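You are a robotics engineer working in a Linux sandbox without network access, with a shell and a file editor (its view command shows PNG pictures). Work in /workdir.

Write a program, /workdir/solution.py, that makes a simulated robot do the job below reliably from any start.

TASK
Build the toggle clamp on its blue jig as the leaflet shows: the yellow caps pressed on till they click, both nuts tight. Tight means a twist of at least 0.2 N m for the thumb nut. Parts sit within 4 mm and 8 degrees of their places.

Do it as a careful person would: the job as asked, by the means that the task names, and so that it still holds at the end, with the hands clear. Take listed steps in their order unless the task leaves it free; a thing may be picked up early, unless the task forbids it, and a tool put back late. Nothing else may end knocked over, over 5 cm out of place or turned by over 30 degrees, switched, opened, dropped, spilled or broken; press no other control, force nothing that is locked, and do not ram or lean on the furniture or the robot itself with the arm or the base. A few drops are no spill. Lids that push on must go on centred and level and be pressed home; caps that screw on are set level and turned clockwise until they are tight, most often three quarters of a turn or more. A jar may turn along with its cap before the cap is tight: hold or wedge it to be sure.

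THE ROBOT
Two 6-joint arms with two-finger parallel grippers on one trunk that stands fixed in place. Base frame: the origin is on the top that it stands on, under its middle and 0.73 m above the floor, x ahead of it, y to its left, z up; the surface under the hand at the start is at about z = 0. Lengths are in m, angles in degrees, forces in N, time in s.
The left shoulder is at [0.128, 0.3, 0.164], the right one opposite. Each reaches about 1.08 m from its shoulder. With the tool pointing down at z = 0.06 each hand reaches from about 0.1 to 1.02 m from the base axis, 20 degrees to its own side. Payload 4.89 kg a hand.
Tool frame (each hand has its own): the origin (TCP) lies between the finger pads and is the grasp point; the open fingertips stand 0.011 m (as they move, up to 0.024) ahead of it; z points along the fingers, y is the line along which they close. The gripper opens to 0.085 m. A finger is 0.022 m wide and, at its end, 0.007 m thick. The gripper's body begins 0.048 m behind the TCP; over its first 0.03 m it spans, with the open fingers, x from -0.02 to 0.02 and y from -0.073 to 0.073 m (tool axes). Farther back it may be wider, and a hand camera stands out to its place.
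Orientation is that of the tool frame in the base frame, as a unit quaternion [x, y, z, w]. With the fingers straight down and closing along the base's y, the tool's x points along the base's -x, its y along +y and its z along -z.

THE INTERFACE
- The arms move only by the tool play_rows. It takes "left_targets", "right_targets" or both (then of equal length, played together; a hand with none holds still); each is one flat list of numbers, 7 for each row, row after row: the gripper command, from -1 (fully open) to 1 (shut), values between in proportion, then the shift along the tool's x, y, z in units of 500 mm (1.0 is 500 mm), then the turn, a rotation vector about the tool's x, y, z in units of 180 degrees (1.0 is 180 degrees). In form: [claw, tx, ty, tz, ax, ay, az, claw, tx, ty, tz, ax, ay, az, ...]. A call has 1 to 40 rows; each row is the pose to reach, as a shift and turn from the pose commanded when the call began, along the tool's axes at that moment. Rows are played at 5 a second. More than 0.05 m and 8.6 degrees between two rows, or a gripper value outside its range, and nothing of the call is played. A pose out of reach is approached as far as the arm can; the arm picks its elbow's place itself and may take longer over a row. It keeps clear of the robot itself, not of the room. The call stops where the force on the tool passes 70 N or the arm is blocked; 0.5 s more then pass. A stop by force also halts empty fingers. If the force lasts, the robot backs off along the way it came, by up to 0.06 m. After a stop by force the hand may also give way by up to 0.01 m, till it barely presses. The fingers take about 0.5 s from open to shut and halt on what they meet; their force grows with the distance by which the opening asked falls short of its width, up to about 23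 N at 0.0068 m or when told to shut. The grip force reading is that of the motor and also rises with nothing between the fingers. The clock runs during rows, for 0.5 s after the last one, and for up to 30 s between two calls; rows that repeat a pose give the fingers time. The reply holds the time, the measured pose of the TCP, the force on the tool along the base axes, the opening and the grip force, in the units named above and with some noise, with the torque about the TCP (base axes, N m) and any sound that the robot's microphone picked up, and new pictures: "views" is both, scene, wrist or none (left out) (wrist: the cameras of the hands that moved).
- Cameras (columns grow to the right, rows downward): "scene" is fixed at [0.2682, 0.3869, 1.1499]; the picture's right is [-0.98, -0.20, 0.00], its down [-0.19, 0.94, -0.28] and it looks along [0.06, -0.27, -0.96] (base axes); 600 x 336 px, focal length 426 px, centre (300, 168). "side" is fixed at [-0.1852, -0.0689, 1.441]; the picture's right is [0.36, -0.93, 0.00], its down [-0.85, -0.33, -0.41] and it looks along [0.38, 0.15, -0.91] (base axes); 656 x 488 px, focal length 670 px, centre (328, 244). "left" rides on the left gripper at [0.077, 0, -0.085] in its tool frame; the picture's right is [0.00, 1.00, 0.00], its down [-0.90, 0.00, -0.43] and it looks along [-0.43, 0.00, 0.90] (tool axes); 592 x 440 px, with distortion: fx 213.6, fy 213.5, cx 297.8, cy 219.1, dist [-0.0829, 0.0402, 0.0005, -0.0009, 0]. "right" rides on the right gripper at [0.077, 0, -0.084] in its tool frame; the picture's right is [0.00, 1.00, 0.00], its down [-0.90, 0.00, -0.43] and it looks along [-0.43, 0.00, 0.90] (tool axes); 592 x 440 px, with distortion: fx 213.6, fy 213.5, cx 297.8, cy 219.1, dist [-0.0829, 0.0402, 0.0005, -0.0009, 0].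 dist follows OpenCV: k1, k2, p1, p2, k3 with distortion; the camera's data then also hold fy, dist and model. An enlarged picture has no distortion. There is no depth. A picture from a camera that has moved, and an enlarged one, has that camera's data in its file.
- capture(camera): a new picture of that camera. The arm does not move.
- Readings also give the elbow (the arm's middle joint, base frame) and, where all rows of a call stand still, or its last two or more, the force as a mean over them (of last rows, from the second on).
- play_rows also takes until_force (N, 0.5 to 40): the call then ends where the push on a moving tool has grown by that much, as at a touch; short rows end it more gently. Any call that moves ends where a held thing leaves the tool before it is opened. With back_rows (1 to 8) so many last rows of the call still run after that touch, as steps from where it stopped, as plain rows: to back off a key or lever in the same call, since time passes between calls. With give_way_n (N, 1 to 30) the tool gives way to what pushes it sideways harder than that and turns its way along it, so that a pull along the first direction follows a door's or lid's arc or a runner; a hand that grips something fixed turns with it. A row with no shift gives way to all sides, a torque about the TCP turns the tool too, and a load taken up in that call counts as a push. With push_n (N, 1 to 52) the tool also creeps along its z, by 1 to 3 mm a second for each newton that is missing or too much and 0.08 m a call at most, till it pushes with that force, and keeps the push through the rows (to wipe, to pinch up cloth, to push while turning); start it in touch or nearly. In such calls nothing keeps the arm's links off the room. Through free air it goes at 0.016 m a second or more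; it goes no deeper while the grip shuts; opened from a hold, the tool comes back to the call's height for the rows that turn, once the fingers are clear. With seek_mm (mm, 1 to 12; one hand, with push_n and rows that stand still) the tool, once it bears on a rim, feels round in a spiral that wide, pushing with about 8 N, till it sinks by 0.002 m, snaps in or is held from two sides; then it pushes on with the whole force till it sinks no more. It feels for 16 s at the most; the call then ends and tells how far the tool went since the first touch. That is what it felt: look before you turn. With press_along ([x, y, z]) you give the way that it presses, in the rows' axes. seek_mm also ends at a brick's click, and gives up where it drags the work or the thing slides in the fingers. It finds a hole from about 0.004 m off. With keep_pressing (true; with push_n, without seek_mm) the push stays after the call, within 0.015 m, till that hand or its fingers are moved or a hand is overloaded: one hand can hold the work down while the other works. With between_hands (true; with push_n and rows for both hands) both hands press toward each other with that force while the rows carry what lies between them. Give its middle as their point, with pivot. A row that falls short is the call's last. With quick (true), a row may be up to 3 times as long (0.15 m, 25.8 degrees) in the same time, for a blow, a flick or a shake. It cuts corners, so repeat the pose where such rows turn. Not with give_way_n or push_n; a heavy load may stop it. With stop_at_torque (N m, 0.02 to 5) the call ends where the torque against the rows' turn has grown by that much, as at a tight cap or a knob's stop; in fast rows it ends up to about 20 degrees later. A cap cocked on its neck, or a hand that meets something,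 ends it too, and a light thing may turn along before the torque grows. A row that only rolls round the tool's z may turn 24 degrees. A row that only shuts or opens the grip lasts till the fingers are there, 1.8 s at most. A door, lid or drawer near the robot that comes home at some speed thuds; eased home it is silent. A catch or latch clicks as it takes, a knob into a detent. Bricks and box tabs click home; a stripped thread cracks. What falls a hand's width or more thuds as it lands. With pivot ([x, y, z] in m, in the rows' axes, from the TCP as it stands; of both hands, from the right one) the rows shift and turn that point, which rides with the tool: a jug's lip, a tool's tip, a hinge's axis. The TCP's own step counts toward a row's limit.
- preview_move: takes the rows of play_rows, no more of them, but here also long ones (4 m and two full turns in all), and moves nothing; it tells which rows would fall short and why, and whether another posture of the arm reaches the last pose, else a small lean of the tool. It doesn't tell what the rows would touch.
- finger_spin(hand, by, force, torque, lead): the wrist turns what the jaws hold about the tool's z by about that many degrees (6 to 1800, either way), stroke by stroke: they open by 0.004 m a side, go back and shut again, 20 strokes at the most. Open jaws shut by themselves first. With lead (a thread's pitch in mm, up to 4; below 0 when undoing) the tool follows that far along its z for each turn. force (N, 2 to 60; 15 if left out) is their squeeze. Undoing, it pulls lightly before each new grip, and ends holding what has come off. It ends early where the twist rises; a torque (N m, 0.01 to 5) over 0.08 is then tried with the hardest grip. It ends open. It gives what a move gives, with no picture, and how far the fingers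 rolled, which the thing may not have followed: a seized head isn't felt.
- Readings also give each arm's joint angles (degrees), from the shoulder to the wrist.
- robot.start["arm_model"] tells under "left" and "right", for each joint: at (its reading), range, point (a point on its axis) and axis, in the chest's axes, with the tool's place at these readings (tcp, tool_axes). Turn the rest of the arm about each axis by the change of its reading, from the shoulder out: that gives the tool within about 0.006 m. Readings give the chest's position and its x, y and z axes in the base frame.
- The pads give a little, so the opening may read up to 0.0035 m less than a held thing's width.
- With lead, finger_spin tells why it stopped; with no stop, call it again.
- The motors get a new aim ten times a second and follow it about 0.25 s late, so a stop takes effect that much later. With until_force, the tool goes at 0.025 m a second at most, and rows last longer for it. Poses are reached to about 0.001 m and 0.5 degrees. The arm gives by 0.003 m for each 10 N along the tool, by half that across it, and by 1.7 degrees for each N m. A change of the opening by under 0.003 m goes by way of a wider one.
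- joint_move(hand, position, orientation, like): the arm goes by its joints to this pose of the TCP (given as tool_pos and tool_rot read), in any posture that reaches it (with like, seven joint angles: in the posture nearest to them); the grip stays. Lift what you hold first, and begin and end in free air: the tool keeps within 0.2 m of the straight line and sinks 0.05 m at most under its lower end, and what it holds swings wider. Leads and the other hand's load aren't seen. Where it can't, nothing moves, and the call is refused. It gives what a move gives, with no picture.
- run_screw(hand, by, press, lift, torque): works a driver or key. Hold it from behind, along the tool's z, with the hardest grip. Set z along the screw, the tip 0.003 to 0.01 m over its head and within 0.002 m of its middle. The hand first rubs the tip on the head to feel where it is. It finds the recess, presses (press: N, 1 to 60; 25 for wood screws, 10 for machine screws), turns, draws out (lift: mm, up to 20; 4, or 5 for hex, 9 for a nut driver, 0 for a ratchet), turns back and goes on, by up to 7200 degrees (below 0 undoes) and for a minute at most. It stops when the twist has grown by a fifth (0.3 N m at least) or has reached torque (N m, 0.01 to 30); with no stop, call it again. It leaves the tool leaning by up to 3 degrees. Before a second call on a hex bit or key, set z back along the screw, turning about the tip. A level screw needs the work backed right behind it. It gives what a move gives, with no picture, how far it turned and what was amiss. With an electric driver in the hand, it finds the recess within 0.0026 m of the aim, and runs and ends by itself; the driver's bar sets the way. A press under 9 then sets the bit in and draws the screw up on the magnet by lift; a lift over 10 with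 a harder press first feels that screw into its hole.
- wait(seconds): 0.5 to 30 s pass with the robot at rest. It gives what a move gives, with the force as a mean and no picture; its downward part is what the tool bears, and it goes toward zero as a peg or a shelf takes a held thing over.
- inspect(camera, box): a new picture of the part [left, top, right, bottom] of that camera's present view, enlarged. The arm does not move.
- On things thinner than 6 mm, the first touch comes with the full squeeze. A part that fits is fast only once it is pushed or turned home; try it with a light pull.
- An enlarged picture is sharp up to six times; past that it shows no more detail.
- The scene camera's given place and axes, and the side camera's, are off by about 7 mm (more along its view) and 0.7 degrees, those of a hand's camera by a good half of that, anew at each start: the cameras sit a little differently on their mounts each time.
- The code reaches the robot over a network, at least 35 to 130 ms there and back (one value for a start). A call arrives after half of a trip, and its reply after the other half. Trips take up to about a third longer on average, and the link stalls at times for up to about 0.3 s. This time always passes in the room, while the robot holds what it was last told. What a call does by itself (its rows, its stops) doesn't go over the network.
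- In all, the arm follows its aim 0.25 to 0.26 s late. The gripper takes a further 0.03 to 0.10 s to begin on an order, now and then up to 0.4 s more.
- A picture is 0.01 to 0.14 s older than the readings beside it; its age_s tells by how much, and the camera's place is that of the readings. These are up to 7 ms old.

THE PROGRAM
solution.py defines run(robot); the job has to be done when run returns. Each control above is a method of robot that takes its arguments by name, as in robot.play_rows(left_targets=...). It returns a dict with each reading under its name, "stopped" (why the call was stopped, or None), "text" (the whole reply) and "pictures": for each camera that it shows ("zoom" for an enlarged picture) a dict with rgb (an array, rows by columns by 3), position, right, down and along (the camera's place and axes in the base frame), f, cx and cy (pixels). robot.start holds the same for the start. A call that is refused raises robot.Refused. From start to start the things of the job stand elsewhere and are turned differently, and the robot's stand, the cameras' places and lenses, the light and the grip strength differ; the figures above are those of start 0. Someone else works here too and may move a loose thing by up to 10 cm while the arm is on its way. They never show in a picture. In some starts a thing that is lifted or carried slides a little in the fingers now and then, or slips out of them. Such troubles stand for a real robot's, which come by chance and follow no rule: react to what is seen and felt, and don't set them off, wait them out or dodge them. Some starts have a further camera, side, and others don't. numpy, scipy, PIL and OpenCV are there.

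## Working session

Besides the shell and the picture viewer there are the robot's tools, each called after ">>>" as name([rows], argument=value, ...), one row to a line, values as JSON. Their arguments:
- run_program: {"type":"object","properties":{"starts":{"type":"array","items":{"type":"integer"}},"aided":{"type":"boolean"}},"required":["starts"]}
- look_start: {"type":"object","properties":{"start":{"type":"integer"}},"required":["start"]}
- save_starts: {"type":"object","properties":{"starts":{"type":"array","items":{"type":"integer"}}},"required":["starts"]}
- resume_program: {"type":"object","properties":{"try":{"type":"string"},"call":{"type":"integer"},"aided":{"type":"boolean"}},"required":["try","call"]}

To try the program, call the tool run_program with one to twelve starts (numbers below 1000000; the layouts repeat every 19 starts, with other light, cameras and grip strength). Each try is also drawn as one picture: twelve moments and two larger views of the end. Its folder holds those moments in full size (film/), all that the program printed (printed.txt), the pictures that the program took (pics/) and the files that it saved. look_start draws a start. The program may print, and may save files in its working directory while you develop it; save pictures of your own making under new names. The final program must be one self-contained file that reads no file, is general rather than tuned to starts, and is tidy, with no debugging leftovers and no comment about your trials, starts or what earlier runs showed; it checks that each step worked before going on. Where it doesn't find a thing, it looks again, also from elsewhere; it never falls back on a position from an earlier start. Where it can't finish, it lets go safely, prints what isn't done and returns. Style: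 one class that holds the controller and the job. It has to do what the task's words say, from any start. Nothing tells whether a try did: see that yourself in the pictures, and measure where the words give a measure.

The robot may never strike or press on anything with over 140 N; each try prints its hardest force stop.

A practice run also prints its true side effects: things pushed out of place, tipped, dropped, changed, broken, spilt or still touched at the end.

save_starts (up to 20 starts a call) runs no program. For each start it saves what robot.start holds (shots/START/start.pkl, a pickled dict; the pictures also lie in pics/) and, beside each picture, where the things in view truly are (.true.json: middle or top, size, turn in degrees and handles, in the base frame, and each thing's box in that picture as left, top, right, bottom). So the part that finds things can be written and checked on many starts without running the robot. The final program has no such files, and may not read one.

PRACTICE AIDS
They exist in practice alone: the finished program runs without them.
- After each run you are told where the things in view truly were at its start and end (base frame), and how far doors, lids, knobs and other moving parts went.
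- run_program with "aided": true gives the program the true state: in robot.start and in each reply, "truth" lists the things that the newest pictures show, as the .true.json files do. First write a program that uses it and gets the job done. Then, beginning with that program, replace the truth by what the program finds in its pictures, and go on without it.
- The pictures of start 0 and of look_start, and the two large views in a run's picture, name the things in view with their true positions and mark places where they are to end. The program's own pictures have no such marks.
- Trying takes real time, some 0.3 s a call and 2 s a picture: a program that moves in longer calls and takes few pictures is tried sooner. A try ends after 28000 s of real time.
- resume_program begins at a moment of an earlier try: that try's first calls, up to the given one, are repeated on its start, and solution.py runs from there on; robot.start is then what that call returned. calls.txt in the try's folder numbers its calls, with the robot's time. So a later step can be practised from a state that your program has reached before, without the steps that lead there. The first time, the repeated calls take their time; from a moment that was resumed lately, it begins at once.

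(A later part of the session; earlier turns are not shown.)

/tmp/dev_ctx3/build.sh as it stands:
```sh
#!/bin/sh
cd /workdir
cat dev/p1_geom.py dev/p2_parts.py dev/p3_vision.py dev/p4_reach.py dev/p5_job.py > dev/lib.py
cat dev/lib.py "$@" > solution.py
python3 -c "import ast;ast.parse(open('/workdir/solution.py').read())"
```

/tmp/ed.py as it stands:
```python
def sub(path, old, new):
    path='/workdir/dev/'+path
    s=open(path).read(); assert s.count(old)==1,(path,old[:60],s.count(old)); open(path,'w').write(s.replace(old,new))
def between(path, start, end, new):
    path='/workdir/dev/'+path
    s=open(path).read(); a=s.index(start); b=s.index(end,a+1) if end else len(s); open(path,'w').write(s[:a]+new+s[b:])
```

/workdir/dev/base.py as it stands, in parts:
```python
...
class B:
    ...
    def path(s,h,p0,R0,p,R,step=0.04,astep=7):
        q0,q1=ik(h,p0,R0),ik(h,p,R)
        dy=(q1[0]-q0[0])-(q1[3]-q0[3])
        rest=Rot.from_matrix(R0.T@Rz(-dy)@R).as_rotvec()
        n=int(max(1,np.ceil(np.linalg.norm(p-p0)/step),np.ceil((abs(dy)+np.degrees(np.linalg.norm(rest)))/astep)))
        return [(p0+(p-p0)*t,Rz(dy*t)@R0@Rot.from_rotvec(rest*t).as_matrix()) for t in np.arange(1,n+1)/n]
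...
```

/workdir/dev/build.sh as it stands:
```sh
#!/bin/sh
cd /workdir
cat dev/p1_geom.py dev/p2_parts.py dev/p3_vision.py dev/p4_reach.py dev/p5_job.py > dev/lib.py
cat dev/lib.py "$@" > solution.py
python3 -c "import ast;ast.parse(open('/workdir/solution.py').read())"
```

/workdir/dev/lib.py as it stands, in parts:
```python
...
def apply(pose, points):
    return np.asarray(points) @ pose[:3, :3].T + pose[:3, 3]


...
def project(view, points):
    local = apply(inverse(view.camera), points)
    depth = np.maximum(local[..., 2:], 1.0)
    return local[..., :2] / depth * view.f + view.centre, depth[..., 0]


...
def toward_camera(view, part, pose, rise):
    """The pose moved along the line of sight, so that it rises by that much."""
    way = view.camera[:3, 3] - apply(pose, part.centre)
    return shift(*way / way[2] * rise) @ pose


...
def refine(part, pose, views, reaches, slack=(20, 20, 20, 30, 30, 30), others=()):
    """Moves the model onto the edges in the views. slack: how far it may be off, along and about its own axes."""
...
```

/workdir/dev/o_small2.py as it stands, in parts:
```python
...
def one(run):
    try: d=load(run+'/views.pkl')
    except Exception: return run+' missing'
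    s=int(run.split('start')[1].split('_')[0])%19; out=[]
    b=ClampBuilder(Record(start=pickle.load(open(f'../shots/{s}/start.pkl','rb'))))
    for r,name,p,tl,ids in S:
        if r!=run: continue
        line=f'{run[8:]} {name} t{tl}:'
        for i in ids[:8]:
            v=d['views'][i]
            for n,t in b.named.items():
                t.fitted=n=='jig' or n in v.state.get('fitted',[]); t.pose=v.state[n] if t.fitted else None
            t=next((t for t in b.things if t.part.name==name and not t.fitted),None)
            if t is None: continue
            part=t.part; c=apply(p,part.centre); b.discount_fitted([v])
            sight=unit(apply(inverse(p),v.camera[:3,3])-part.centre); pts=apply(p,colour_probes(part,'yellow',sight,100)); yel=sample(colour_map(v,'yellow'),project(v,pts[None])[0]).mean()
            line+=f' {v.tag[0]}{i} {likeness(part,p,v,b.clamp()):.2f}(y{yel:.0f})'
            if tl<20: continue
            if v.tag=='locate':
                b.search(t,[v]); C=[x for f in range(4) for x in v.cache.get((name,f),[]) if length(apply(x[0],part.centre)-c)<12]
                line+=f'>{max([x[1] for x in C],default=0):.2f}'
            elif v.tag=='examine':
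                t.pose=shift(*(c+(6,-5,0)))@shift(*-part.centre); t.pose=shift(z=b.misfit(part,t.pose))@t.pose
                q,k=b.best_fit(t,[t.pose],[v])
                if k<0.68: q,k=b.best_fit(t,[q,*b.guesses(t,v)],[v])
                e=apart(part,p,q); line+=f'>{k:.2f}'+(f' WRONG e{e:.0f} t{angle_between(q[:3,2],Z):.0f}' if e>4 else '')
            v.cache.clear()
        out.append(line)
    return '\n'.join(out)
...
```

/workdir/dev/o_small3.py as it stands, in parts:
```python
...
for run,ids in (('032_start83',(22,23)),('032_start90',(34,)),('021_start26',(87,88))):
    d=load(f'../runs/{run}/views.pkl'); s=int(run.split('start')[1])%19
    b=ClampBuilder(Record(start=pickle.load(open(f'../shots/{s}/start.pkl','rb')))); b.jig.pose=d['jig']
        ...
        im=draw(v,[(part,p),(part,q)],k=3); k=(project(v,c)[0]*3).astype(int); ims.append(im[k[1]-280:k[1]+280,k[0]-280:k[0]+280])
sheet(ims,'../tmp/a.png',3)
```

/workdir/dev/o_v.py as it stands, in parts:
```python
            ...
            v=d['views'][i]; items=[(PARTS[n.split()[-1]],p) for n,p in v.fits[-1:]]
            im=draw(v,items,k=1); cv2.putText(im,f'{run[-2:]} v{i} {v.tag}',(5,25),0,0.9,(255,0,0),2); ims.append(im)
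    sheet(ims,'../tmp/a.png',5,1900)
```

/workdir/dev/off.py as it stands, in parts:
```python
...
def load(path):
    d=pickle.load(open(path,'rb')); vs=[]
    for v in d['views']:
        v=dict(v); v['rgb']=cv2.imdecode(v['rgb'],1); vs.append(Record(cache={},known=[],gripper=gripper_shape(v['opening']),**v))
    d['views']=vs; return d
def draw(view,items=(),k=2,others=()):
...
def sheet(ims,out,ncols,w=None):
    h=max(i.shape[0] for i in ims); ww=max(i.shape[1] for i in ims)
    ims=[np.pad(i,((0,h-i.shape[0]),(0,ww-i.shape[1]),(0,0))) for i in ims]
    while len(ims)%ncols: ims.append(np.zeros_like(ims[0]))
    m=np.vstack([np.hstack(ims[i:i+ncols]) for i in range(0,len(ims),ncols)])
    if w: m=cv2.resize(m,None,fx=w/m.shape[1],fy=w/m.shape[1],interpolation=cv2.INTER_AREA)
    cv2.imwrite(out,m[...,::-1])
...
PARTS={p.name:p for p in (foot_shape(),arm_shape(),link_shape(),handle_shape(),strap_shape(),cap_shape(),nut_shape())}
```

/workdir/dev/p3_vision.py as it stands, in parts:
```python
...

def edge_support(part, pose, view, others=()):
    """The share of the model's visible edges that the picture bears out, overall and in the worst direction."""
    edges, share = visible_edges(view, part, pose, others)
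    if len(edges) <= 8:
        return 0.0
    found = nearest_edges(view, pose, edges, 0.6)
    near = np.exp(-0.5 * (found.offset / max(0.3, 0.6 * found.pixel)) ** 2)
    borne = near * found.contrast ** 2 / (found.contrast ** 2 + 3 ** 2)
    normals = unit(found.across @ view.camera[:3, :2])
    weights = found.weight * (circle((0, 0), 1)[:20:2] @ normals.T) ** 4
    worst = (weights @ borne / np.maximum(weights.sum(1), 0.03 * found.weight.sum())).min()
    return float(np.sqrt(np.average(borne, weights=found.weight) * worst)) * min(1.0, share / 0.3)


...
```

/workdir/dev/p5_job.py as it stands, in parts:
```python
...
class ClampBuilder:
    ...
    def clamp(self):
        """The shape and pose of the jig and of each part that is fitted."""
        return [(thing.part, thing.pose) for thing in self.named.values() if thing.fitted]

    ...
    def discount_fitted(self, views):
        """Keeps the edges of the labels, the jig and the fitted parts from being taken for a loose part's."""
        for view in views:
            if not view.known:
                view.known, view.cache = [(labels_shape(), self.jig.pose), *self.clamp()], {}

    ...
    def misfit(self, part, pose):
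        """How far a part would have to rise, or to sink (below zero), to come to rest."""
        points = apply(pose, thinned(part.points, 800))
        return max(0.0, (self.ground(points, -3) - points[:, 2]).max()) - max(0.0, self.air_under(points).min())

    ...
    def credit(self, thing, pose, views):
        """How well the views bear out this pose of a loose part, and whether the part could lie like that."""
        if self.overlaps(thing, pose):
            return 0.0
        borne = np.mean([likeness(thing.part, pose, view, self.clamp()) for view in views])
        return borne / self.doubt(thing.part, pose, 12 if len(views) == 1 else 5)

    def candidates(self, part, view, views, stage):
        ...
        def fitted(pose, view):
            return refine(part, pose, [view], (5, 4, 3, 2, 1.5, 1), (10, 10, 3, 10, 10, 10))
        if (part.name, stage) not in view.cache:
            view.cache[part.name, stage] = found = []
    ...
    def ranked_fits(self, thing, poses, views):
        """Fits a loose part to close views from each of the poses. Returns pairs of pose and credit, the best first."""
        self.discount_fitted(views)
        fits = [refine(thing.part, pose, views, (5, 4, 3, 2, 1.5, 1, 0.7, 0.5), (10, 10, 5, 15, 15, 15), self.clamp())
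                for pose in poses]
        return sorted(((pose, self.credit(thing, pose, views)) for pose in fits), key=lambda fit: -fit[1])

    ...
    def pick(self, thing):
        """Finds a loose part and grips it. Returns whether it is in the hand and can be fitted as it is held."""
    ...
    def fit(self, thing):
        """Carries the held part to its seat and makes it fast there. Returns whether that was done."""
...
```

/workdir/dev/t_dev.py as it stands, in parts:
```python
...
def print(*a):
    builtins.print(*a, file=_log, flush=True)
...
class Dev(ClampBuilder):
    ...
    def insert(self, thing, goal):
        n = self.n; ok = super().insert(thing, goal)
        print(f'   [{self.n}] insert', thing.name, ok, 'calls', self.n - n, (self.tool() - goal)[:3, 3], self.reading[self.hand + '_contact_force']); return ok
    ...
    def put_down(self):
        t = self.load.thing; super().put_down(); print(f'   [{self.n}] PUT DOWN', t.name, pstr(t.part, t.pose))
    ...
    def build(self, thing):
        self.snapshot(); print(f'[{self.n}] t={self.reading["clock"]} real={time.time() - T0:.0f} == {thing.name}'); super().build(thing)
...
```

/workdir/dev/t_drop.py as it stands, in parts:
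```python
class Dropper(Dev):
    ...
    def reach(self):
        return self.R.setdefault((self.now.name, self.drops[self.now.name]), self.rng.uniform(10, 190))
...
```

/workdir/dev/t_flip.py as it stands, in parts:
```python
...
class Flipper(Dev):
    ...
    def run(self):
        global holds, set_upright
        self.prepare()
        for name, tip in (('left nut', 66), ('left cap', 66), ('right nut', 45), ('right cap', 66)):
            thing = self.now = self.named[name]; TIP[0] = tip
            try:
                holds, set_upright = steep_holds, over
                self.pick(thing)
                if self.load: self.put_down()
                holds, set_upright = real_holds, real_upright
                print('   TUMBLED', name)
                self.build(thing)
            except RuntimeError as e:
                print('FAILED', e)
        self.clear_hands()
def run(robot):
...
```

View /workdir/tmp/a.png

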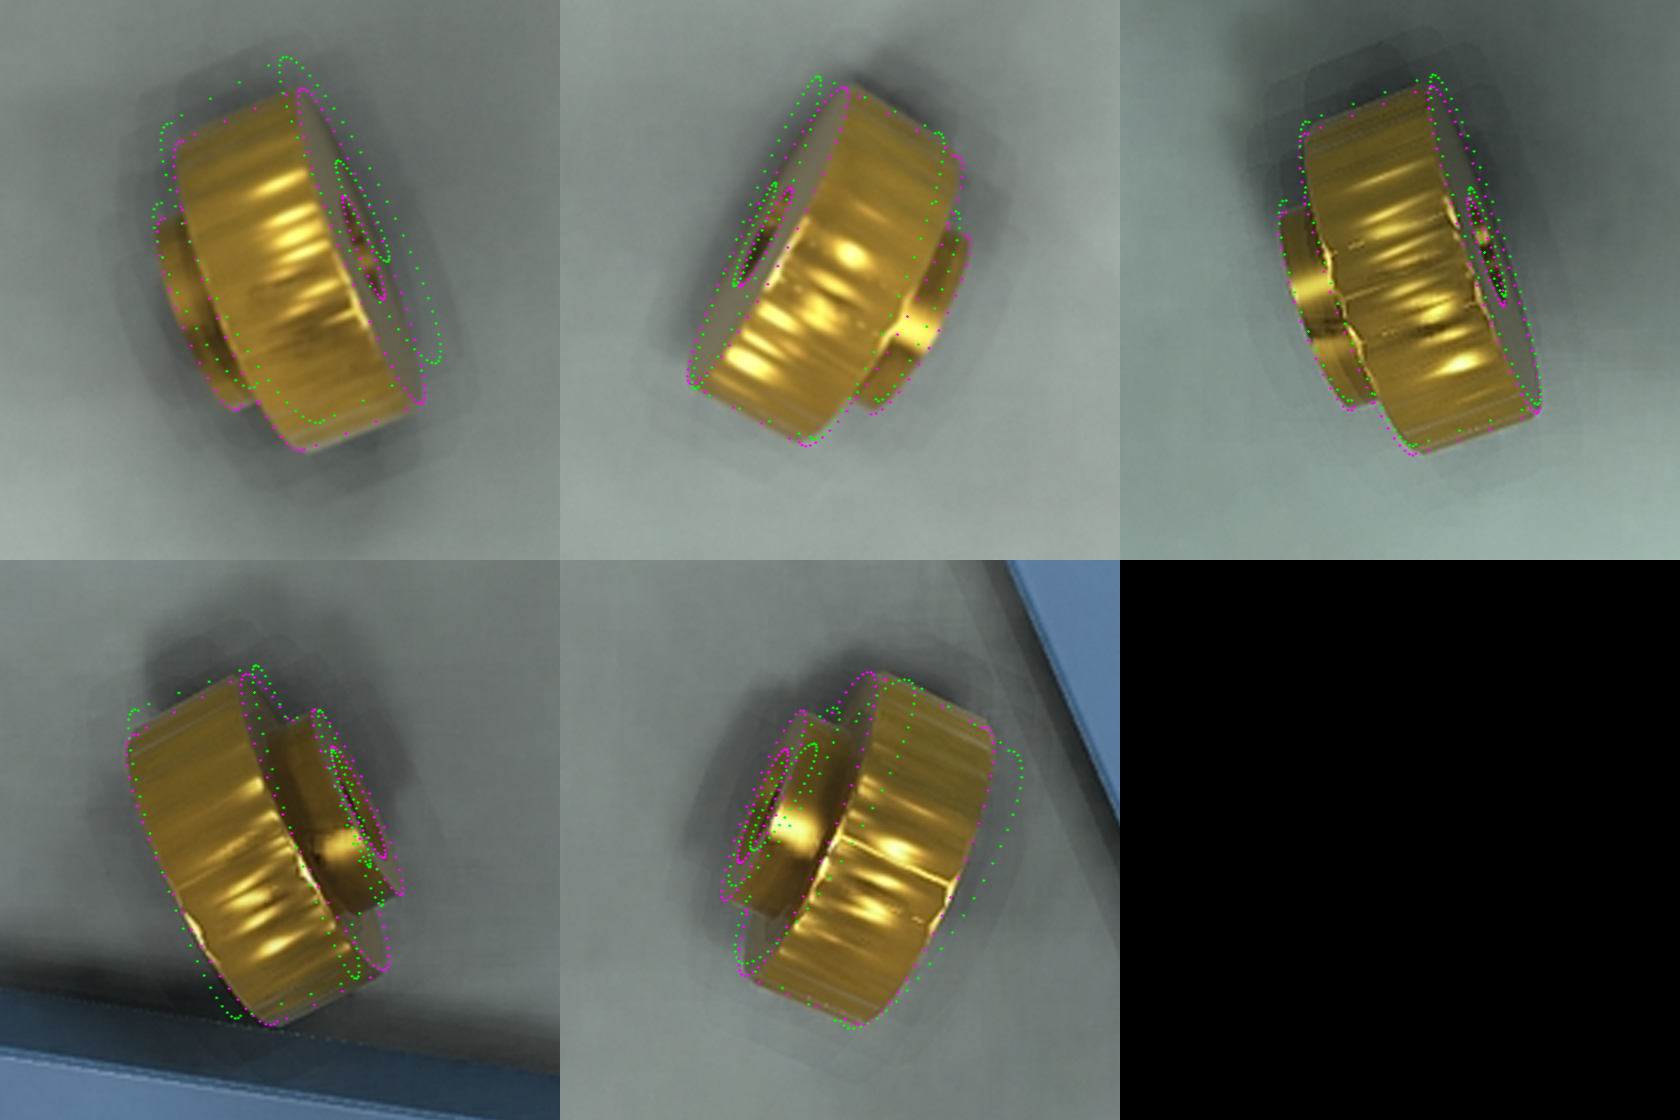

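```bash
cd /workdir/dev && python - <<'E'
from ed import *
between('p5_job.py','''        if poses and part.name == "nut":
            # The glints''','''        return [toward_camera(view, part, pose, self.misfit(part, pose) + rise)''','')
between('p5_job.py','''    def ranked_fits''','''    def best_fit''','''    def ranked_fits(self, thing, poses, views):
        """Fits a loose part to close views from each of the poses. Returns pairs of pose and credit, the best first.

        The small round parts have faint edges close to strong ones, so they also get a fit with a short reach.
        """
        self.discount_fitted(views)
        reaches = (5, 4, 3, 2, 1.5, 1, 0.7, 0.5)
        fits = [refine(thing.part, pose, views, np.minimum(reaches, most), (10, 10, 5, 15, 15, 15), self.clamp())
                for pose in poses for most in ((5,) if thing.part.period else (5, 2))]
        return sorted(((pose, self.credit(thing, pose, views)) for pose in fits), key=lambda fit: -fit[1])

''')
E
cd .. && dev/build.sh dev/t_final.py && cd dev && timeout 570 python o_small2.py | grep "t[1-9][0-9]*:"
```

```text
021_start26 nut t90: l86 0.62(y255)>0.69 e87 0.69(y255)>0.41 WRONG e20 t167 e88 0.70(y255)>0.68 p89 0.82(y255) p90 0.80(y255)
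021_start26 nut t180: l92 0.68(y255)>0.46 e93 0.62(y255)>0.63 e94 0.66(y255)>0.70 p95 0.63(y48) l96 0.59(y255)>0.54 e97 0.69(y255)>0.70 p98 0.73(y255)
021_start26 nut t39: l104 0.66(y255)>0.56 e105 0.93(y255)>0.92 p106 0.84(y255)
032_start83 nut t180: e18 0.63(y255)>0.63 e19 0.66(y255)>0.67 p20 0.78(y255)
032_start83 nut t90: e22 0.66(y255)>0.74 e23 0.67(y255)>0.66 p24 0.83(y255) l25 0.49(y255)>0.22 e26 0.73(y255)>0.74 p27 0.82(y255)
032_start83 cap t90: e35 0.82(y255)>0.84 p36 0.76(y255) p37 0.87(y255)
032_start83 cap t180: e52 0.77(y255)>0.84 l53 0.72(y255)>0.69 e60 0.77(y255)>0.83 e61 0.81(y255)>0.85
032_start86 nut t180: e18 0.63(y255)>0.70 p19 0.81(y255) p20 0.74(y255)
032_start86 nut t90: e22 0.66(y255)>0.71 p23 0.81(y255)
032_start86 nut t90: e36 0.62(y255)>0.73 p37 0.78(y255)
032_start90 nut t90: e34 0.64(y255)>0.72 e35 0.83(y255)>0.84 l36 0.58(y255)>0.37 e37 0.65(y246)>0.73 e38 0.72(y253)>0.49 WRONG e7 t105 p39 0.77(y216)
```

```bash
cd /workdir/dev && python - <<'E'
from ed import *
between('p5_job.py','''    def ranked_fits''','''    def best_fit''','''    def ranked_fits(self, thing, poses, views):
        """Fits a loose part to close views from each of the poses. Returns pairs of pose and credit, the best first."""
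        self.discount_fitted(views)
        fits = [refine(thing.part, pose, views, (*reaches, 0.7, 0.5), (10, 10, 5, 15, 15, 15), self.clamp())
                for pose in poses for reaches in rough_reaches(thing.part)]
        return sorted(((pose, self.credit(thing, pose, views)) for pose in fits), key=lambda fit: -fit[1])

''')
sub('p5_job.py','''            return refine(part, pose, [view], (5, 4, 3, 2, 1.5, 1), (10, 10, 3, 10, 10, 10))
''','''            fits = [refine(part, pose, [view], reaches, (10, 10, 3, 10, 10, 10)) for reaches in rough_reaches(part)]
            return max(fits, key=lambda fit: edge_support(part, fit, view))
''')
sub('p3_vision.py','''def edge_support(''','''def rough_reaches(part):
    """The reaches to refine a rough pose with. On the small round parts, faint edges lie close to strong ones."""
    wide, narrow = (5, 4, 3, 2, 1.5, 1), (2, 2, 2, 2, 1.5, 1)
    return [wide] if part.period else [wide, narrow]


def edge_support(''')
E
cd .. && dev/build.sh dev/t_final.py && cd dev && timeout 570 python o_small2.py | grep "t[1-9][0-9]*:"
```

```text
021_start26 nut t90: l86 0.62(y255)>0.36 e87 0.69(y255)>0.41 WRONG e20 t167 e88 0.70(y255)>0.68 p89 0.82(y255) p90 0.80(y255)
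021_start26 nut t180: l92 0.68(y255)>0.53 e93 0.62(y255)>0.63 e94 0.66(y255)>0.70 p95 0.63(y48) l96 0.59(y255)>0.54 e97 0.69(y255)>0.70 p98 0.73(y255)
021_start26 nut t39: l104 0.66(y255)>0.56 e105 0.93(y255)>0.92 p106 0.84(y255)
032_start83 nut t180: e18 0.63(y255)>0.63 e19 0.66(y255)>0.67 p20 0.78(y255)
032_start83 nut t90: e22 0.66(y255)>0.74 e23 0.67(y255)>0.66 p24 0.83(y255) l25 0.49(y255)>0.23 e26 0.73(y255)>0.74 p27 0.82(y255)
032_start83 cap t90: e35 0.82(y255)>0.84 p36 0.76(y255) p37 0.87(y255)
032_start83 cap t180: e52 0.77(y255)>0.84 l53 0.72(y255)>0.69 e60 0.77(y255)>0.83 e61 0.81(y255)>0.85
032_start86 nut t180: e18 0.63(y255)>0.70 p19 0.81(y255) p20 0.74(y255)
032_start86 nut t90: e22 0.66(y255)>0.71 p23 0.81(y255)
032_start86 nut t90: e36 0.62(y255)>0.73 p37 0.78(y255)
032_start90 nut t90: e34 0.64(y255)>0.72 e35 0.83(y255)>0.84 l36 0.58(y255)>0.38 e37 0.65(y246)>0.73 e38 0.72(y253)>0.49 WRONG e7 t105 p39 0.77(y216)
```

```bash
cd /workdir/dev && timeout 578 python o_bench.py 022_start38 022_start39 022_start47 022_start48 022_start52 022_start53 023_start40 023_start41 023_start42 023_start45 023_start55 023_start56 024_start62 024_start63 024_start65 024_start68 024_start69 024_start70
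```

```text
022_start38: 12s 217MB min 0.60
022_start39: 7s 191MB min 0.65
022_start47: 10s 212MB min 0.66
022_start48: 28s 214MB min 0.60
022_start52: 11s 212MB min 0.65
022_start53: 25s 275MB min 0.58
023_start40: 28s 270MB min 0.56
023_start41: 12s 215MB min 0.68
023_start42: 21s 224MB min 0.55
023_start45: 12s 237MB min 0.62
023_start55: 13s 224MB min 0.62
023_start56: 19s 233MB min 0.54
024_start62: 6s 186MB min 0.67
024_start63: 11s 214MB min 0.66
024_start65: 11s 238MB min 0.63
024_start68: 29s 274MB min 0.58
024_start69: 18s 219MB [link e7 yaw0 tilt4/0 k0.69] (handle 0.46 false 0.35) [right cap e2 yaw0 tilt13/90 k0.57] min 0.46
024_start70: 18s 268MB min 0.54
```

```bash
cd /workdir/dev && sed -i "s/b.search(t,\[v\]); C=/[b.candidates(part,v,[v],f) for f in (0,1)]; C=/" o_small2.py && timeout 570 python o_small2.py | grep -o "[a-z]* t[1-9][0-9]*:\| l[0-9]* [^ ]*" | tr '\n' ' '; cd ..; python - <<'E'
import sys; sys.path.insert(0,'dev')
from ed import *
sub('t_flip.py','''                self.pick(thing)
                if self.load: self.put_down()
                holds''','''                self.pick(thing)
                if not self.load:
                    holds, set_upright = real_holds, real_upright
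                    self.build(thing)
                    holds, set_upright = steep_holds, over
                    self.pick(thing)
                if self.load: self.put_down()
                holds''')
E
dev/build.sh dev/t_dev.py dev/t_flip.py
```

```text
nut t90:  l86 0.62(y255)>0.69 nut t180:  l92 0.68(y255)>0.59  l96 0.59(y255)>0.55 nut t39:  l104 0.66(y255)>0.64 nut t180: nut t90:  l25 0.49(y255)>0.53 cap t90: cap t180:  l53 0.72(y255)>0.83 nut t180: nut t90: nut t90: nut t90:  l36 0.58(y255)>0.52 
```

>>> run_program(starts=[83,90,86,85], aided=true)

```text
start 83: the program ran to its end; ended at 668 s after 385 calls; force stops 0; side effects: none; picture: runs/033_start83/film.png
truly, at the start (base frame, m): clamp foot middle [0.223, 0.361, 0.032], turned 79.0 degrees; clamp arm middle [0.405, 0.314, 0.025], turned -66.0 degrees; short link middle [0.191, 0.007, 0.015], turned -14.0 degrees; clamp handle middle [0.55, -0.263, 0.014], turned -6.0 degrees; cover strap middle [0.537, -0.088, 0.014], turned 140.0 degrees; pivot cap middle [0.159, -0.158, 0.006], turned -25.0 degrees; pivot cap middle [0.162, 0.067, 0.006], turned -120.0 degrees; thumb nut middle [0.397, -0.32, 0.017], turned 0.0 degrees; thumb nut middle [0.26, -0.152, 0.017], turned 13.0 degrees; toggle clamp leaflet middle [0.65, 0.363, 0.133], turned -91.0 degrees; toggle clamp kit board middle [0.373, 0.02, 0.006], turned -90.0 degrees; clamp jig middle [0.35, 0.02, 0.025], turned -90.0 degrees
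truly, at the end (base frame, m): clamp foot middle [0.223, 0.361, 0.032], turned 79.0 degrees; clamp arm middle [0.405, 0.314, 0.025], turned -66.0 degrees; short link middle [0.191, 0.007, 0.015], turned -14.0 degrees; clamp handle middle [0.55, -0.263, 0.014], turned -6.0 degrees; cover strap middle [0.536, -0.088, 0.014], turned 140.0 degrees; pivot cap middle [0.283, -0.261, 0.016], turned 13.0 degrees; pivot cap middle [0.314, 0.3, 0.016], turned 170.0 degrees; thumb nut middle [0.401, -0.289, 0.017], turned -81.0 degrees; thumb nut middle [0.313, -0.201, 0.017], turned -6.0 degrees

start 90: the program ran to its end; ended at 582 s after 361 calls; force stops 0; side effects: none; picture: runs/033_start90/film.png
truly, at the start (base frame, m): clamp foot middle [0.267, 0.305, 0.032], turned 88.0 degrees; clamp arm middle [0.435, 0.216, 0.025], turned -1.0 degrees; short link middle [0.179, 0.236, 0.015], turned 151.0 degrees; clamp handle middle [0.465, -0.376, 0.017], turned 68.0 degrees; cover strap middle [0.54, -0.007, 0.014], turned -155.0 degrees; pivot cap middle [0.219, -0.151, 0.016], turned -117.0 degrees; pivot cap middle [0.303, -0.325, 0.016], turned -175.0 degrees; thumb nut middle [0.189, -0.262, 0.007], turned -53.0 degrees; thumb nut middle [0.197, -0.351, 0.007], turned 129.0 degrees; toggle clamp leaflet middle [0.645, 0.31, 0.133], turned -90.0 degrees; clamp jig middle [0.351, -0.03, 0.025], turned -90.0 degrees; toggle clamp kit board middle [0.373, -0.03, 0.006], turned -90.0 degrees
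truly, at the end (base frame, m): clamp foot middle [0.267, 0.305, 0.032], turned 88.0 degrees; clamp arm middle [0.435, 0.216, 0.025], turned -1.0 degrees; short link middle [0.179, 0.236, 0.015], turned 151.0 degrees; clamp handle middle [0.465, -0.376, 0.017], turned 68.0 degrees; cover strap middle [0.54, -0.008, 0.014], turned -155.0 degrees; pivot cap middle [0.373, -0.22, 0.016], turned 168.0 degrees; pivot cap middle [0.315, -0.337, 0.018], turned 156.0 degrees; thumb nut middle [0.374, -0.31, 0.017], turned -152.0 degrees; thumb nut middle [0.314, -0.25, 0.017], turned 125.0 degrees

start 86: the program ran to its end; ended at 546 s after 341 calls; force stops 0; side effects: none; picture: runs/033_start86/film.png
truly, at the start (base frame, m): clamp foot middle [0.202, 0.266, 0.032], turned 121.0 degrees; clamp arm middle [0.413, 0.263, 0.025], turned 117.0 degrees; short link middle [0.151, -0.022, 0.023], turned 64.0 degrees; clamp handle middle [0.501, 0.047, 0.014], turned -47.0 degrees; cover strap middle [0.391, -0.306, 0.018], turned 164.0 degrees; pivot cap middle [0.249, -0.369, 0.006], turned 84.0 degrees; pivot cap middle [0.386, -0.206, 0.016], turned 92.0 degrees; thumb nut middle [0.222, -0.326, 0.017], turned -80.0 degrees; thumb nut middle [0.399, -0.148, 0.017], turned -88.0 degrees; toggle clamp leaflet middle [0.595, 0.36, 0.133], turned -90.0 degrees; toggle clamp kit board middle [0.323, 0.02, 0.006], turned -90.0 degrees; clamp jig middle [0.3, 0.02, 0.025], turned -90.0 degrees
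truly, at the end (base frame, m): clamp foot middle [0.202, 0.266, 0.032], turned 121.0 degrees; clamp arm middle [0.413, 0.263, 0.025], turned 117.0 degrees; short link middle [0.151, -0.022, 0.023], turned 64.0 degrees; clamp handle middle [0.501, 0.047, 0.014], turned -47.0 degrees; cover strap middle [0.391, -0.306, 0.018], turned 164.0 degrees; pivot cap middle [0.234, -0.29, 0.016], turned 73.0 degrees; pivot cap middle [0.413, -0.229, 0.016], turned -75.0 degrees; thumb nut middle [0.234, -0.201, 0.017], turned -61.0 degrees; thumb nut middle [0.295, -0.26, 0.017], turned -157.0 degrees

start 85: the program ran to its end; ended at 544 s after 373 calls; force stops 0; side effects: none; picture: runs/033_start85/film.png
truly, at the start (base frame, m): clamp foot middle [0.25, 0.31, 0.032], turned 31.0 degrees; clamp arm middle [0.456, 0.245, 0.025], turned 100.0 degrees; short link middle [0.557, 0.047, 0.02], turned -72.0 degrees; clamp handle middle [0.507, -0.239, 0.017], turned -147.0 degrees; cover strap middle [0.175, 0.026, 0.014], turned 161.0 degrees; pivot cap middle [0.25, -0.317, 0.016], turned 157.0 degrees; pivot cap middle [0.251, -0.23, 0.016], turned 83.0 degrees; thumb nut middle [0.165, -0.132, 0.007], turned 127.0 degrees; thumb nut middle [0.498, -0.089, 0.017], turned 69.0 degrees; toggle clamp leaflet middle [0.645, 0.36, 0.133], turned -90.0 degrees; clamp jig middle [0.35, 0.02, 0.025], turned -90.0 degrees; toggle clamp kit board middle [0.373, 0.02, 0.006], turned -90.0 degrees
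truly, at the end (base frame, m): clamp foot middle [0.25, 0.31, 0.032], turned 31.0 degrees; clamp arm middle [0.456, 0.245, 0.025], turned 100.0 degrees; short link middle [0.558, 0.047, 0.02], turned -72.0 degrees; clamp handle middle [0.508, -0.239, 0.017], turned -147.0 degrees; cover strap middle [0.175, 0.026, 0.014], turned 161.0 degrees; pivot cap middle [0.311, -0.171, 0.016], turned 163.0 degrees; pivot cap middle [0.283, -0.23, 0.016], turned 149.0 degrees; thumb nut middle [0.316, -0.289, 0.017], turned 168.0 degrees; thumb nut middle [0.404, -0.228, 0.017], turned -159.0 degrees
```

```bash
cd /workdir; cat > dev/fl <<'E'
#!/bin/sh
r=$1; shift
for s in "$@"; do echo == $s; sed 's/  */ /g; s/\[ /[/g; s/\.0\b//g' /workdir/runs/${r}_start$s/log.txt | grep -v "^stock foot\|load v.* True 0.[6-9]\|fit v.*\(pick\|examine\).* 0\.[6-9][0-9] \[[^]]*\] \[\|examine [a-z ]* 1 .* 0\.[0-3][0-9] \[[^ ]*\] \[\|PUT DOWN\|==\|STOP" | python3 -c "
import sys,re
last=None
for l in sys.stdin:
    l=l.rstrip()
    if 'truth' in l:
        t=[int(x) for x in re.findall(r', (\d+)\)',l) if int(x)>5]; last=t; continue
    print(l[:120]+(f'   was {last}' if 'grasp' in l else ''))
"; done
E
chmod +x dev/fl; dev/fl 033 83 90 86 85
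```

```text
== 83
 [66] grasp left nut left fits False cost 37 yaw 180 lean 45 w 25.6 True   was []
 TUMBLED left nut
 [91] grasp left nut left fits False cost 61.4 yaw 180 lean 45 w 25.4 True   was [180]
 [105] fit v22 examine left nut 13 [312.8 -200.3 17.7] y-98.1 t94.3 0.54 [0.66] [0.18 0.98 -0.07]
 [108] fit v23 examine left nut 25 [311.4 -203. 21.5] y-96 t90.2 0.59 [0.52 0.75] [0.08 1. -0. ]
 [115] grasp left nut left fits False cost 22.5 yaw -6 lean 15 w 25.6 True   was [90]
 [135] grasp left nut left fits True cost 0.1 yaw 90 lean 1 w 25.9 True   was []
 RECOVERED left nut
 [157] grasp left cap left fits False cost 53.2 yaw -30 lean 45 w 15.8 True   was []
 TUMBLED left cap
 [177] grasp left cap left fits False cost 23.3 yaw -152 lean 13 w 16.4 True   was [88]
 [199] grasp left cap left fits True cost 0.1 yaw 150 lean 0 w 15.8 True   was []
 RECOVERED left cap
 [218] grasp right nut left fits False cost 25.6 yaw -90 lean 45 w 25.6 True   was []
 TUMBLED right nut
 [231] fit v41 examine right nut 1 [402.7 -289.3 15.6] y-65 t4.8 0.40 [0.41] [0.02 0.08 1. ]
 [231] fit v41 examine right nut 13 [406.9 -288.9 22.9] y-64.3 t98 0.56 [0.56] [0.17 0.98 -0.14]
 [234] fit v42 examine right nut 1 [407.4 -288.1 22.7] y-60.5 t101.5 0.45 [0.43 0.51] [-0.03 0.98 -0.2 ]
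 [234] fit v42 examine right nut 25 [407.4 -288.1 22.8] y-60.3 t101.3 0.44 [0.42 0.51] [-0.03 0.98 -0.2 ]
 [237] fit v43 pick right nut 1 [405.5 -289.1 21.8] y-62.7 t90.6 0.48 [0.48 0.48 0.53] [-0.24 0.97 -0.01]
 [241] grasp right nut left fits False cost 22.3 yaw 27 lean 31 w 25.7 True   was [90]
 [269] grasp right nut right fits False cost 59.8 yaw 90 lean 45 w 25 True   was [180]
 [290] grasp right nut right fits False cost 22.2 yaw 94 lean 30 w 25.5 True   was [90]
 [311] grasp right nut right fits True cost 0.2 yaw -150 lean 1 w 25.8 True   was []
 RECOVERED right nut
 [333] grasp right cap right fits False cost 58.3 yaw 60 lean 45 w 16.1 True   was []
 TUMBLED right cap
 [346] fit v58 examine right cap 1 [307.6 299.8 20.2] y48.3 t12.6 0.49 [0.51] [0.13 0.18 0.98]
 [353] grasp right cap right fits False cost 23.2 yaw 140 lean 13 w 15.6 True   was [88]
 [373] grasp right cap right fits True cost 0.1 yaw -90 lean 0 w 15.7 True   was []
 RECOVERED right cap
end 385 668.3 834 cpu 94
== 90
 NO PLAN left nut [197.1 -350.8 7.2] y-2.8 t1.8
 [65] grasp left nut left fits False cost 18.2 yaw -180 lean 15 w 25.4 True   was []
 [85] grasp left nut left fits True cost 0.1 yaw 90 lean 0 w 24.3 True   was []
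 RECOVERED left nut
 [106] grasp left nut left fits False cost 37.2 yaw 180 lean 45 w 25.8 True   was []
 TUMBLED left nut
 [134] grasp left nut left fits False cost 61.1 yaw -180 lean 45 w 24.4 True   was [180]
 [148] fit v30 examine left nut 13 [314. -242.3 16. ] y-94.9 t95.6 0.46 [0.63] [0.15 0.98 -0.1 ]
 [151] fit v31 examine left nut 1 [312.1 -246.1 21.3] y-93.3 t91.3 0.59 [0.61 0.7 ] [0.12 0.99 -0.02]
 [158] grasp left nut left fits False cost 22.9 yaw -3 lean 15 w 25.5 True   was [90]
 [178] grasp left nut left fits True cost 0.1 yaw 60 lean 0 w 24.9 True   was []
 RECOVERED left nut
 [204] grasp left cap right fits False cost 41.5 yaw 120 lean 45 w 15.8 True   was []
 TUMBLED left cap
 [220] fit v42 examine left cap 1 [322.9 -342.9 16.5] y84.6 t89 0.44 [0.63 0.34] [0.37 -0.93 0.02]
 [220] fit v42 examine left cap 25 [321.2 -343.1 15.5] y-0.9 t7.2 0.43 [0.49 0.48] [-0.04 -0.12 0.99]
 [223] fit v43 pick left cap 1 [321.2 -344.1 17.8] y-17.1 t14.5 0.47 [0.51 0.47 0.43] [0.01 -0.25 0.97]
 [227] grasp left cap right fits True cost 4.3 yaw -104 lean 14 w 16.2 True   was [88]
 [230] load v44 True 0.57 [-0.93 0.19 -0.51] [-0.25 -1.2 0. ] w 16.2
 RECOVERED left cap
 [247] grasp right nut right fits False cost 25 yaw 30 lean 44 w 25.3 True   was []
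 TUMBLED right nut
 [271] grasp right nut right fits False cost 22.3 yaw 136 lean 30 w 25.7 True   was [90]
 [290] grasp right nut right fits True cost 0.2 yaw 30 lean 1 w 24.6 True   was []
 RECOVERED right nut
 [309] grasp right cap right fits False cost 41.3 yaw -90 lean 45 w 15.7 True   was [88]
 TUMBLED right cap
 [322] fit v58 examine right cap 1 [372.9 -216.2 16.9] y6.2 t17.8 0.57 [0.58] [-0.12 -0.28 0.95]
 [330] grasp right cap right fits False cost 23.3 yaw 82 lean 13 w 16.1 True   was [88, 88]
 [350] grasp right cap right fits True cost 0.1 yaw -60 lean 0 w 16.1 True   was [88]
 RECOVERED right cap
end 361 582 746 cpu 78
== 86
 [62] grasp left nut left fits False cost 37.4 yaw -150 lean 45 w 25.1 True   was []
 TUMBLED left nut
 [76] fit v18 examine left nut 13 [306.9 -242.1 21.2] y133.5 t100.6 0.48 [0.5] [0.33 -0.93 -0.18]
 [79] fit v19 examine left nut 1 [307.1 -242.6 22.3] y136.5 t100.9 0.44 [0.53 0.44] [0.46 -0.87 -0.19]
 [79] fit v19 examine left nut 25 [307.1 -242.6 22.2] y136.5 t100.8 0.43 [0.52 0.44] [0.47 -0.86 -0.19]
 [82] fit v20 pick left nut 1 [305.4 -244.2 21.7] y131.8 t90.3 0.50 [0.51 0.44 0.63] [0.35 -0.94 -0. ]
 [86] grasp left nut left fits False cost 22.6 yaw 42 lean 15 w 25.4 True   was [90]
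 [88] LOST left nut [299.9 -248.9 101.4] [305.4 -244.2 21.7] y131.8 t90.3
 [92] fit v21 examine left nut 1 [300.6 -243.7 18.6] y141 t90.2 0.41 [0.46] [0.2 -0.98 -0. ]
 [99] grasp left nut left fits True cost 0.1 yaw 150 lean 1 w 25.2 True   was []
 RECOVERED left nut
 [122] grasp left cap left fits False cost 42.3 yaw -150 lean 45 w 16.1 True   was []
 TUMBLED left cap
 [148] grasp left cap left fits False cost 25.3 yaw -101 lean 2 w 16 True   was [88]
 [169] grasp left cap left fits True cost 2.8 yaw -120 lean 1 w 16.1 True   was []
 RECOVERED left cap
 [189] grasp right nut left fits False cost 25.1 yaw 0 lean 44 w 25.2 True   was []
 TUMBLED right nut
 [202] fit v38 examine right nut 13 [232.8 -203.9 18.3] y-118.1 t165.9 0.48 [0.49] [0.24 -0.03 -0.97]
 [205] fit v39 examine right nut 1 [232.9 -202.1 20.3] y64.7 t162 0.45 [0.45 0.46] [0.23 -0.21 -0.95]
 [212] grasp right nut left fits False cost 22.3 yaw -174 lean 30 w 25.8 True   was [90]
 [233] grasp right nut left fits True cost 0.1 yaw 60 lean 0 w 24.7 True   was []
 RECOVERED right nut
 NO PLAN right cap [249. -366.3 9.5] y0.3 t5.5
 NO PLAN right cap [249.5 -369.6 6.3] y-170.9 t0.3
 [261] grasp right cap left fits True cost 2.9 yaw -90 lean 0 w 15.2 True   was []
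 RECOVERED right cap
 [284] grasp right cap left fits False cost 46.5 yaw -89 lean 45 w 15.9 True   was []
 TUMBLED right cap
 [298] fit v53 examine right cap 1 [233.3 -293.8 16.8] y119.9 t22.1 0.48 [0.5] [-0.34 -0.16 0.93]
 [308] grasp right cap left fits False cost 25.2 yaw -134 lean 0 w 15.9 True   was [90]
 [329] grasp right cap left fits True cost 0.1 yaw -60 lean 0 w 16.2 True   was []
 RECOVERED right cap
end 341 546.3 725 cpu 84
== 85
 [74] grasp left nut left fits False cost 39 yaw 30 lean 45 w 24.8 True   was []
 TUMBLED left nut
 [97] grasp left nut left fits False cost 61.1 yaw 60 lean 45 w 24.4 True   was [180]
 [127] grasp left nut left fits False cost 22.6 yaw 150 lean 15 w 25.6 True   was [90]
 [151] grasp left nut left fits True cost 0.1 yaw -120 lean 0 w 24.3 True   was []
 RECOVERED left nut
 [174] grasp left cap left fits False cost 53 yaw -30 lean 45 w 15.8 True   was []
 TUMBLED left cap
 [191] fit v31 examine left cap 1 [283.9 -229.8 19.4] y-33.3 t27.1 0.46 [0.46] [0.15 -0.43 0.89]
 [199] grasp left cap left fits False cost 24.4 yaw 18 lean 15 w 15.7 True   was [90]
 [223] grasp left cap left fits True cost 0.1 yaw -60 lean 1 w 15.8 True   was []
 RECOVERED left cap
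 [247] grasp right nut left fits False cost 25.1 yaw -30 lean 44 w 25.7 True   was []
 TUMBLED right nut
 [263] fit v40 examine right nut 13 [311.2 -284.9 23.2] y-145.6 t93.2 0.58 [0.58] [0.29 -0.95 -0.06]
 [266] fit v41 examine right nut 1 [311.6 -284.6 22.4] y-146.4 t93.3 0.50 [0.57 0.46] [0.12 -0.99 -0.06]
 [273] grasp right nut left fits False cost 22.2 yaw -57 lean 30 w 25.6 True   was [90]
 [296] grasp right nut left fits True cost 0.1 yaw 60 lean 1 w 25.7 True   was []
 [298] LOST right nut [319.2 -290.6 95.2] [316.1 -289.8 16.7] y-142.2 t0.7
 RECOVERED right nut
 [313] grasp right cap left fits False cost 41.6 yaw -180 lean 45 w 16 True   was []
 TUMBLED right cap
 [329] fit v49 examine right cap 1 [308. -173.8 19. ] y30 t24.6 0.51 [0.51] [-0.15 0.39 0.91]
 [337] grasp right cap left fits False cost 23.2 yaw -174 lean 13 w 16.3 True   was [88]
 [357] grasp right cap left fits True cost 2.8 yaw 60 lean 0 w 16.1 True   was []
 RECOVERED right cap
end 373 543.7 724 cpu 63
```

```bash
cd /workdir/dev && grep -n -A12 "TUMBLED left cap" ../runs/033_start90/log.txt | cut -c1-150; python - <<'E'
from off import *
ims=[]
for run,ids in (('033_start90',(41,42,43,44)),('033_start86',(18,19,20,38,39,40)),('033_start83',(41,42))):
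    d=load(f'../runs/{run}/views.pkl')
    for i in ids:
        v=d['views'][i]; n,p=v.fits[-1]; part=PARTS[n.split()[-1]]; px,dep=project(v,apply(p,part.centre)); r=int(2*22*v.f/dep); c=(px*2).astype(int)
        im=np.pad(draw(v,[(part,p)],k=2),((r,r),(r,r),(0,0)))[c[1]:c[1]+2*r,c[0]:c[0]+2*r]; im=cv2.resize(im,(380,380)); cv2.putText(im,f'{run[-2:]} v{i} {v.tag}',(5,20),0,0.6,(255,0,0),2); ims.append(im)
sheet(ims,'../tmp/a.png',4)
E
```

```text
62:   TUMBLED left cap
63-[214] t=352.3 real=453 == left cap
64-      truth [([219.0, -151.0, 16.0], -117.0, 0), ([321.0, -343.0, 18.0], 176.0, 88)]
65-   [217] fit v41 examine left cap 1 [ 316.7 -333.5    5.8] y-175.4 t154.1 0.13 [0.27] [ 0.08  0.43 -0.9 ]
66-   [217] fit v41 examine left cap 13 [ 323.  -343.    16.9] y84.6 t88.9 0.62 [0.63] [ 0.17 -0.98  0.02]
67-      truth [([219.0, -151.0, 16.0], -117.0, 0), ([321.0, -343.0, 18.0], 176.0, 88)]
68-   [220] fit v42 examine left cap 1 [ 322.9 -342.9   16.5] y84.6 t89.0 0.44 [0.63 0.34] [ 0.37 -0.93  0.02]
69-   [220] fit v42 examine left cap 25 [ 321.2 -343.1   15.5] y-0.9 t7.2 0.43 [0.49 0.48] [-0.04 -0.12  0.99]
70-   [223] fit v43 pick left cap 1 [ 321.2 -344.1   17.8] y-17.1 t14.5 0.47 [0.51 0.47 0.43] [ 0.01 -0.25  0.97]
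71-   [227] grasp left cap right fits True cost 4.3 yaw -104 lean 14 w 16.2 True
72-   [230] load v44 True 0.57 [-0.93  0.19 -0.51] [-0.25 -1.2   0.  ] w 16.2
73-   [236] PUT DOWN left cap [ 313.7 -339.9   16.3] y-30.0 t0.0
74-   RECOVERED left cap
```

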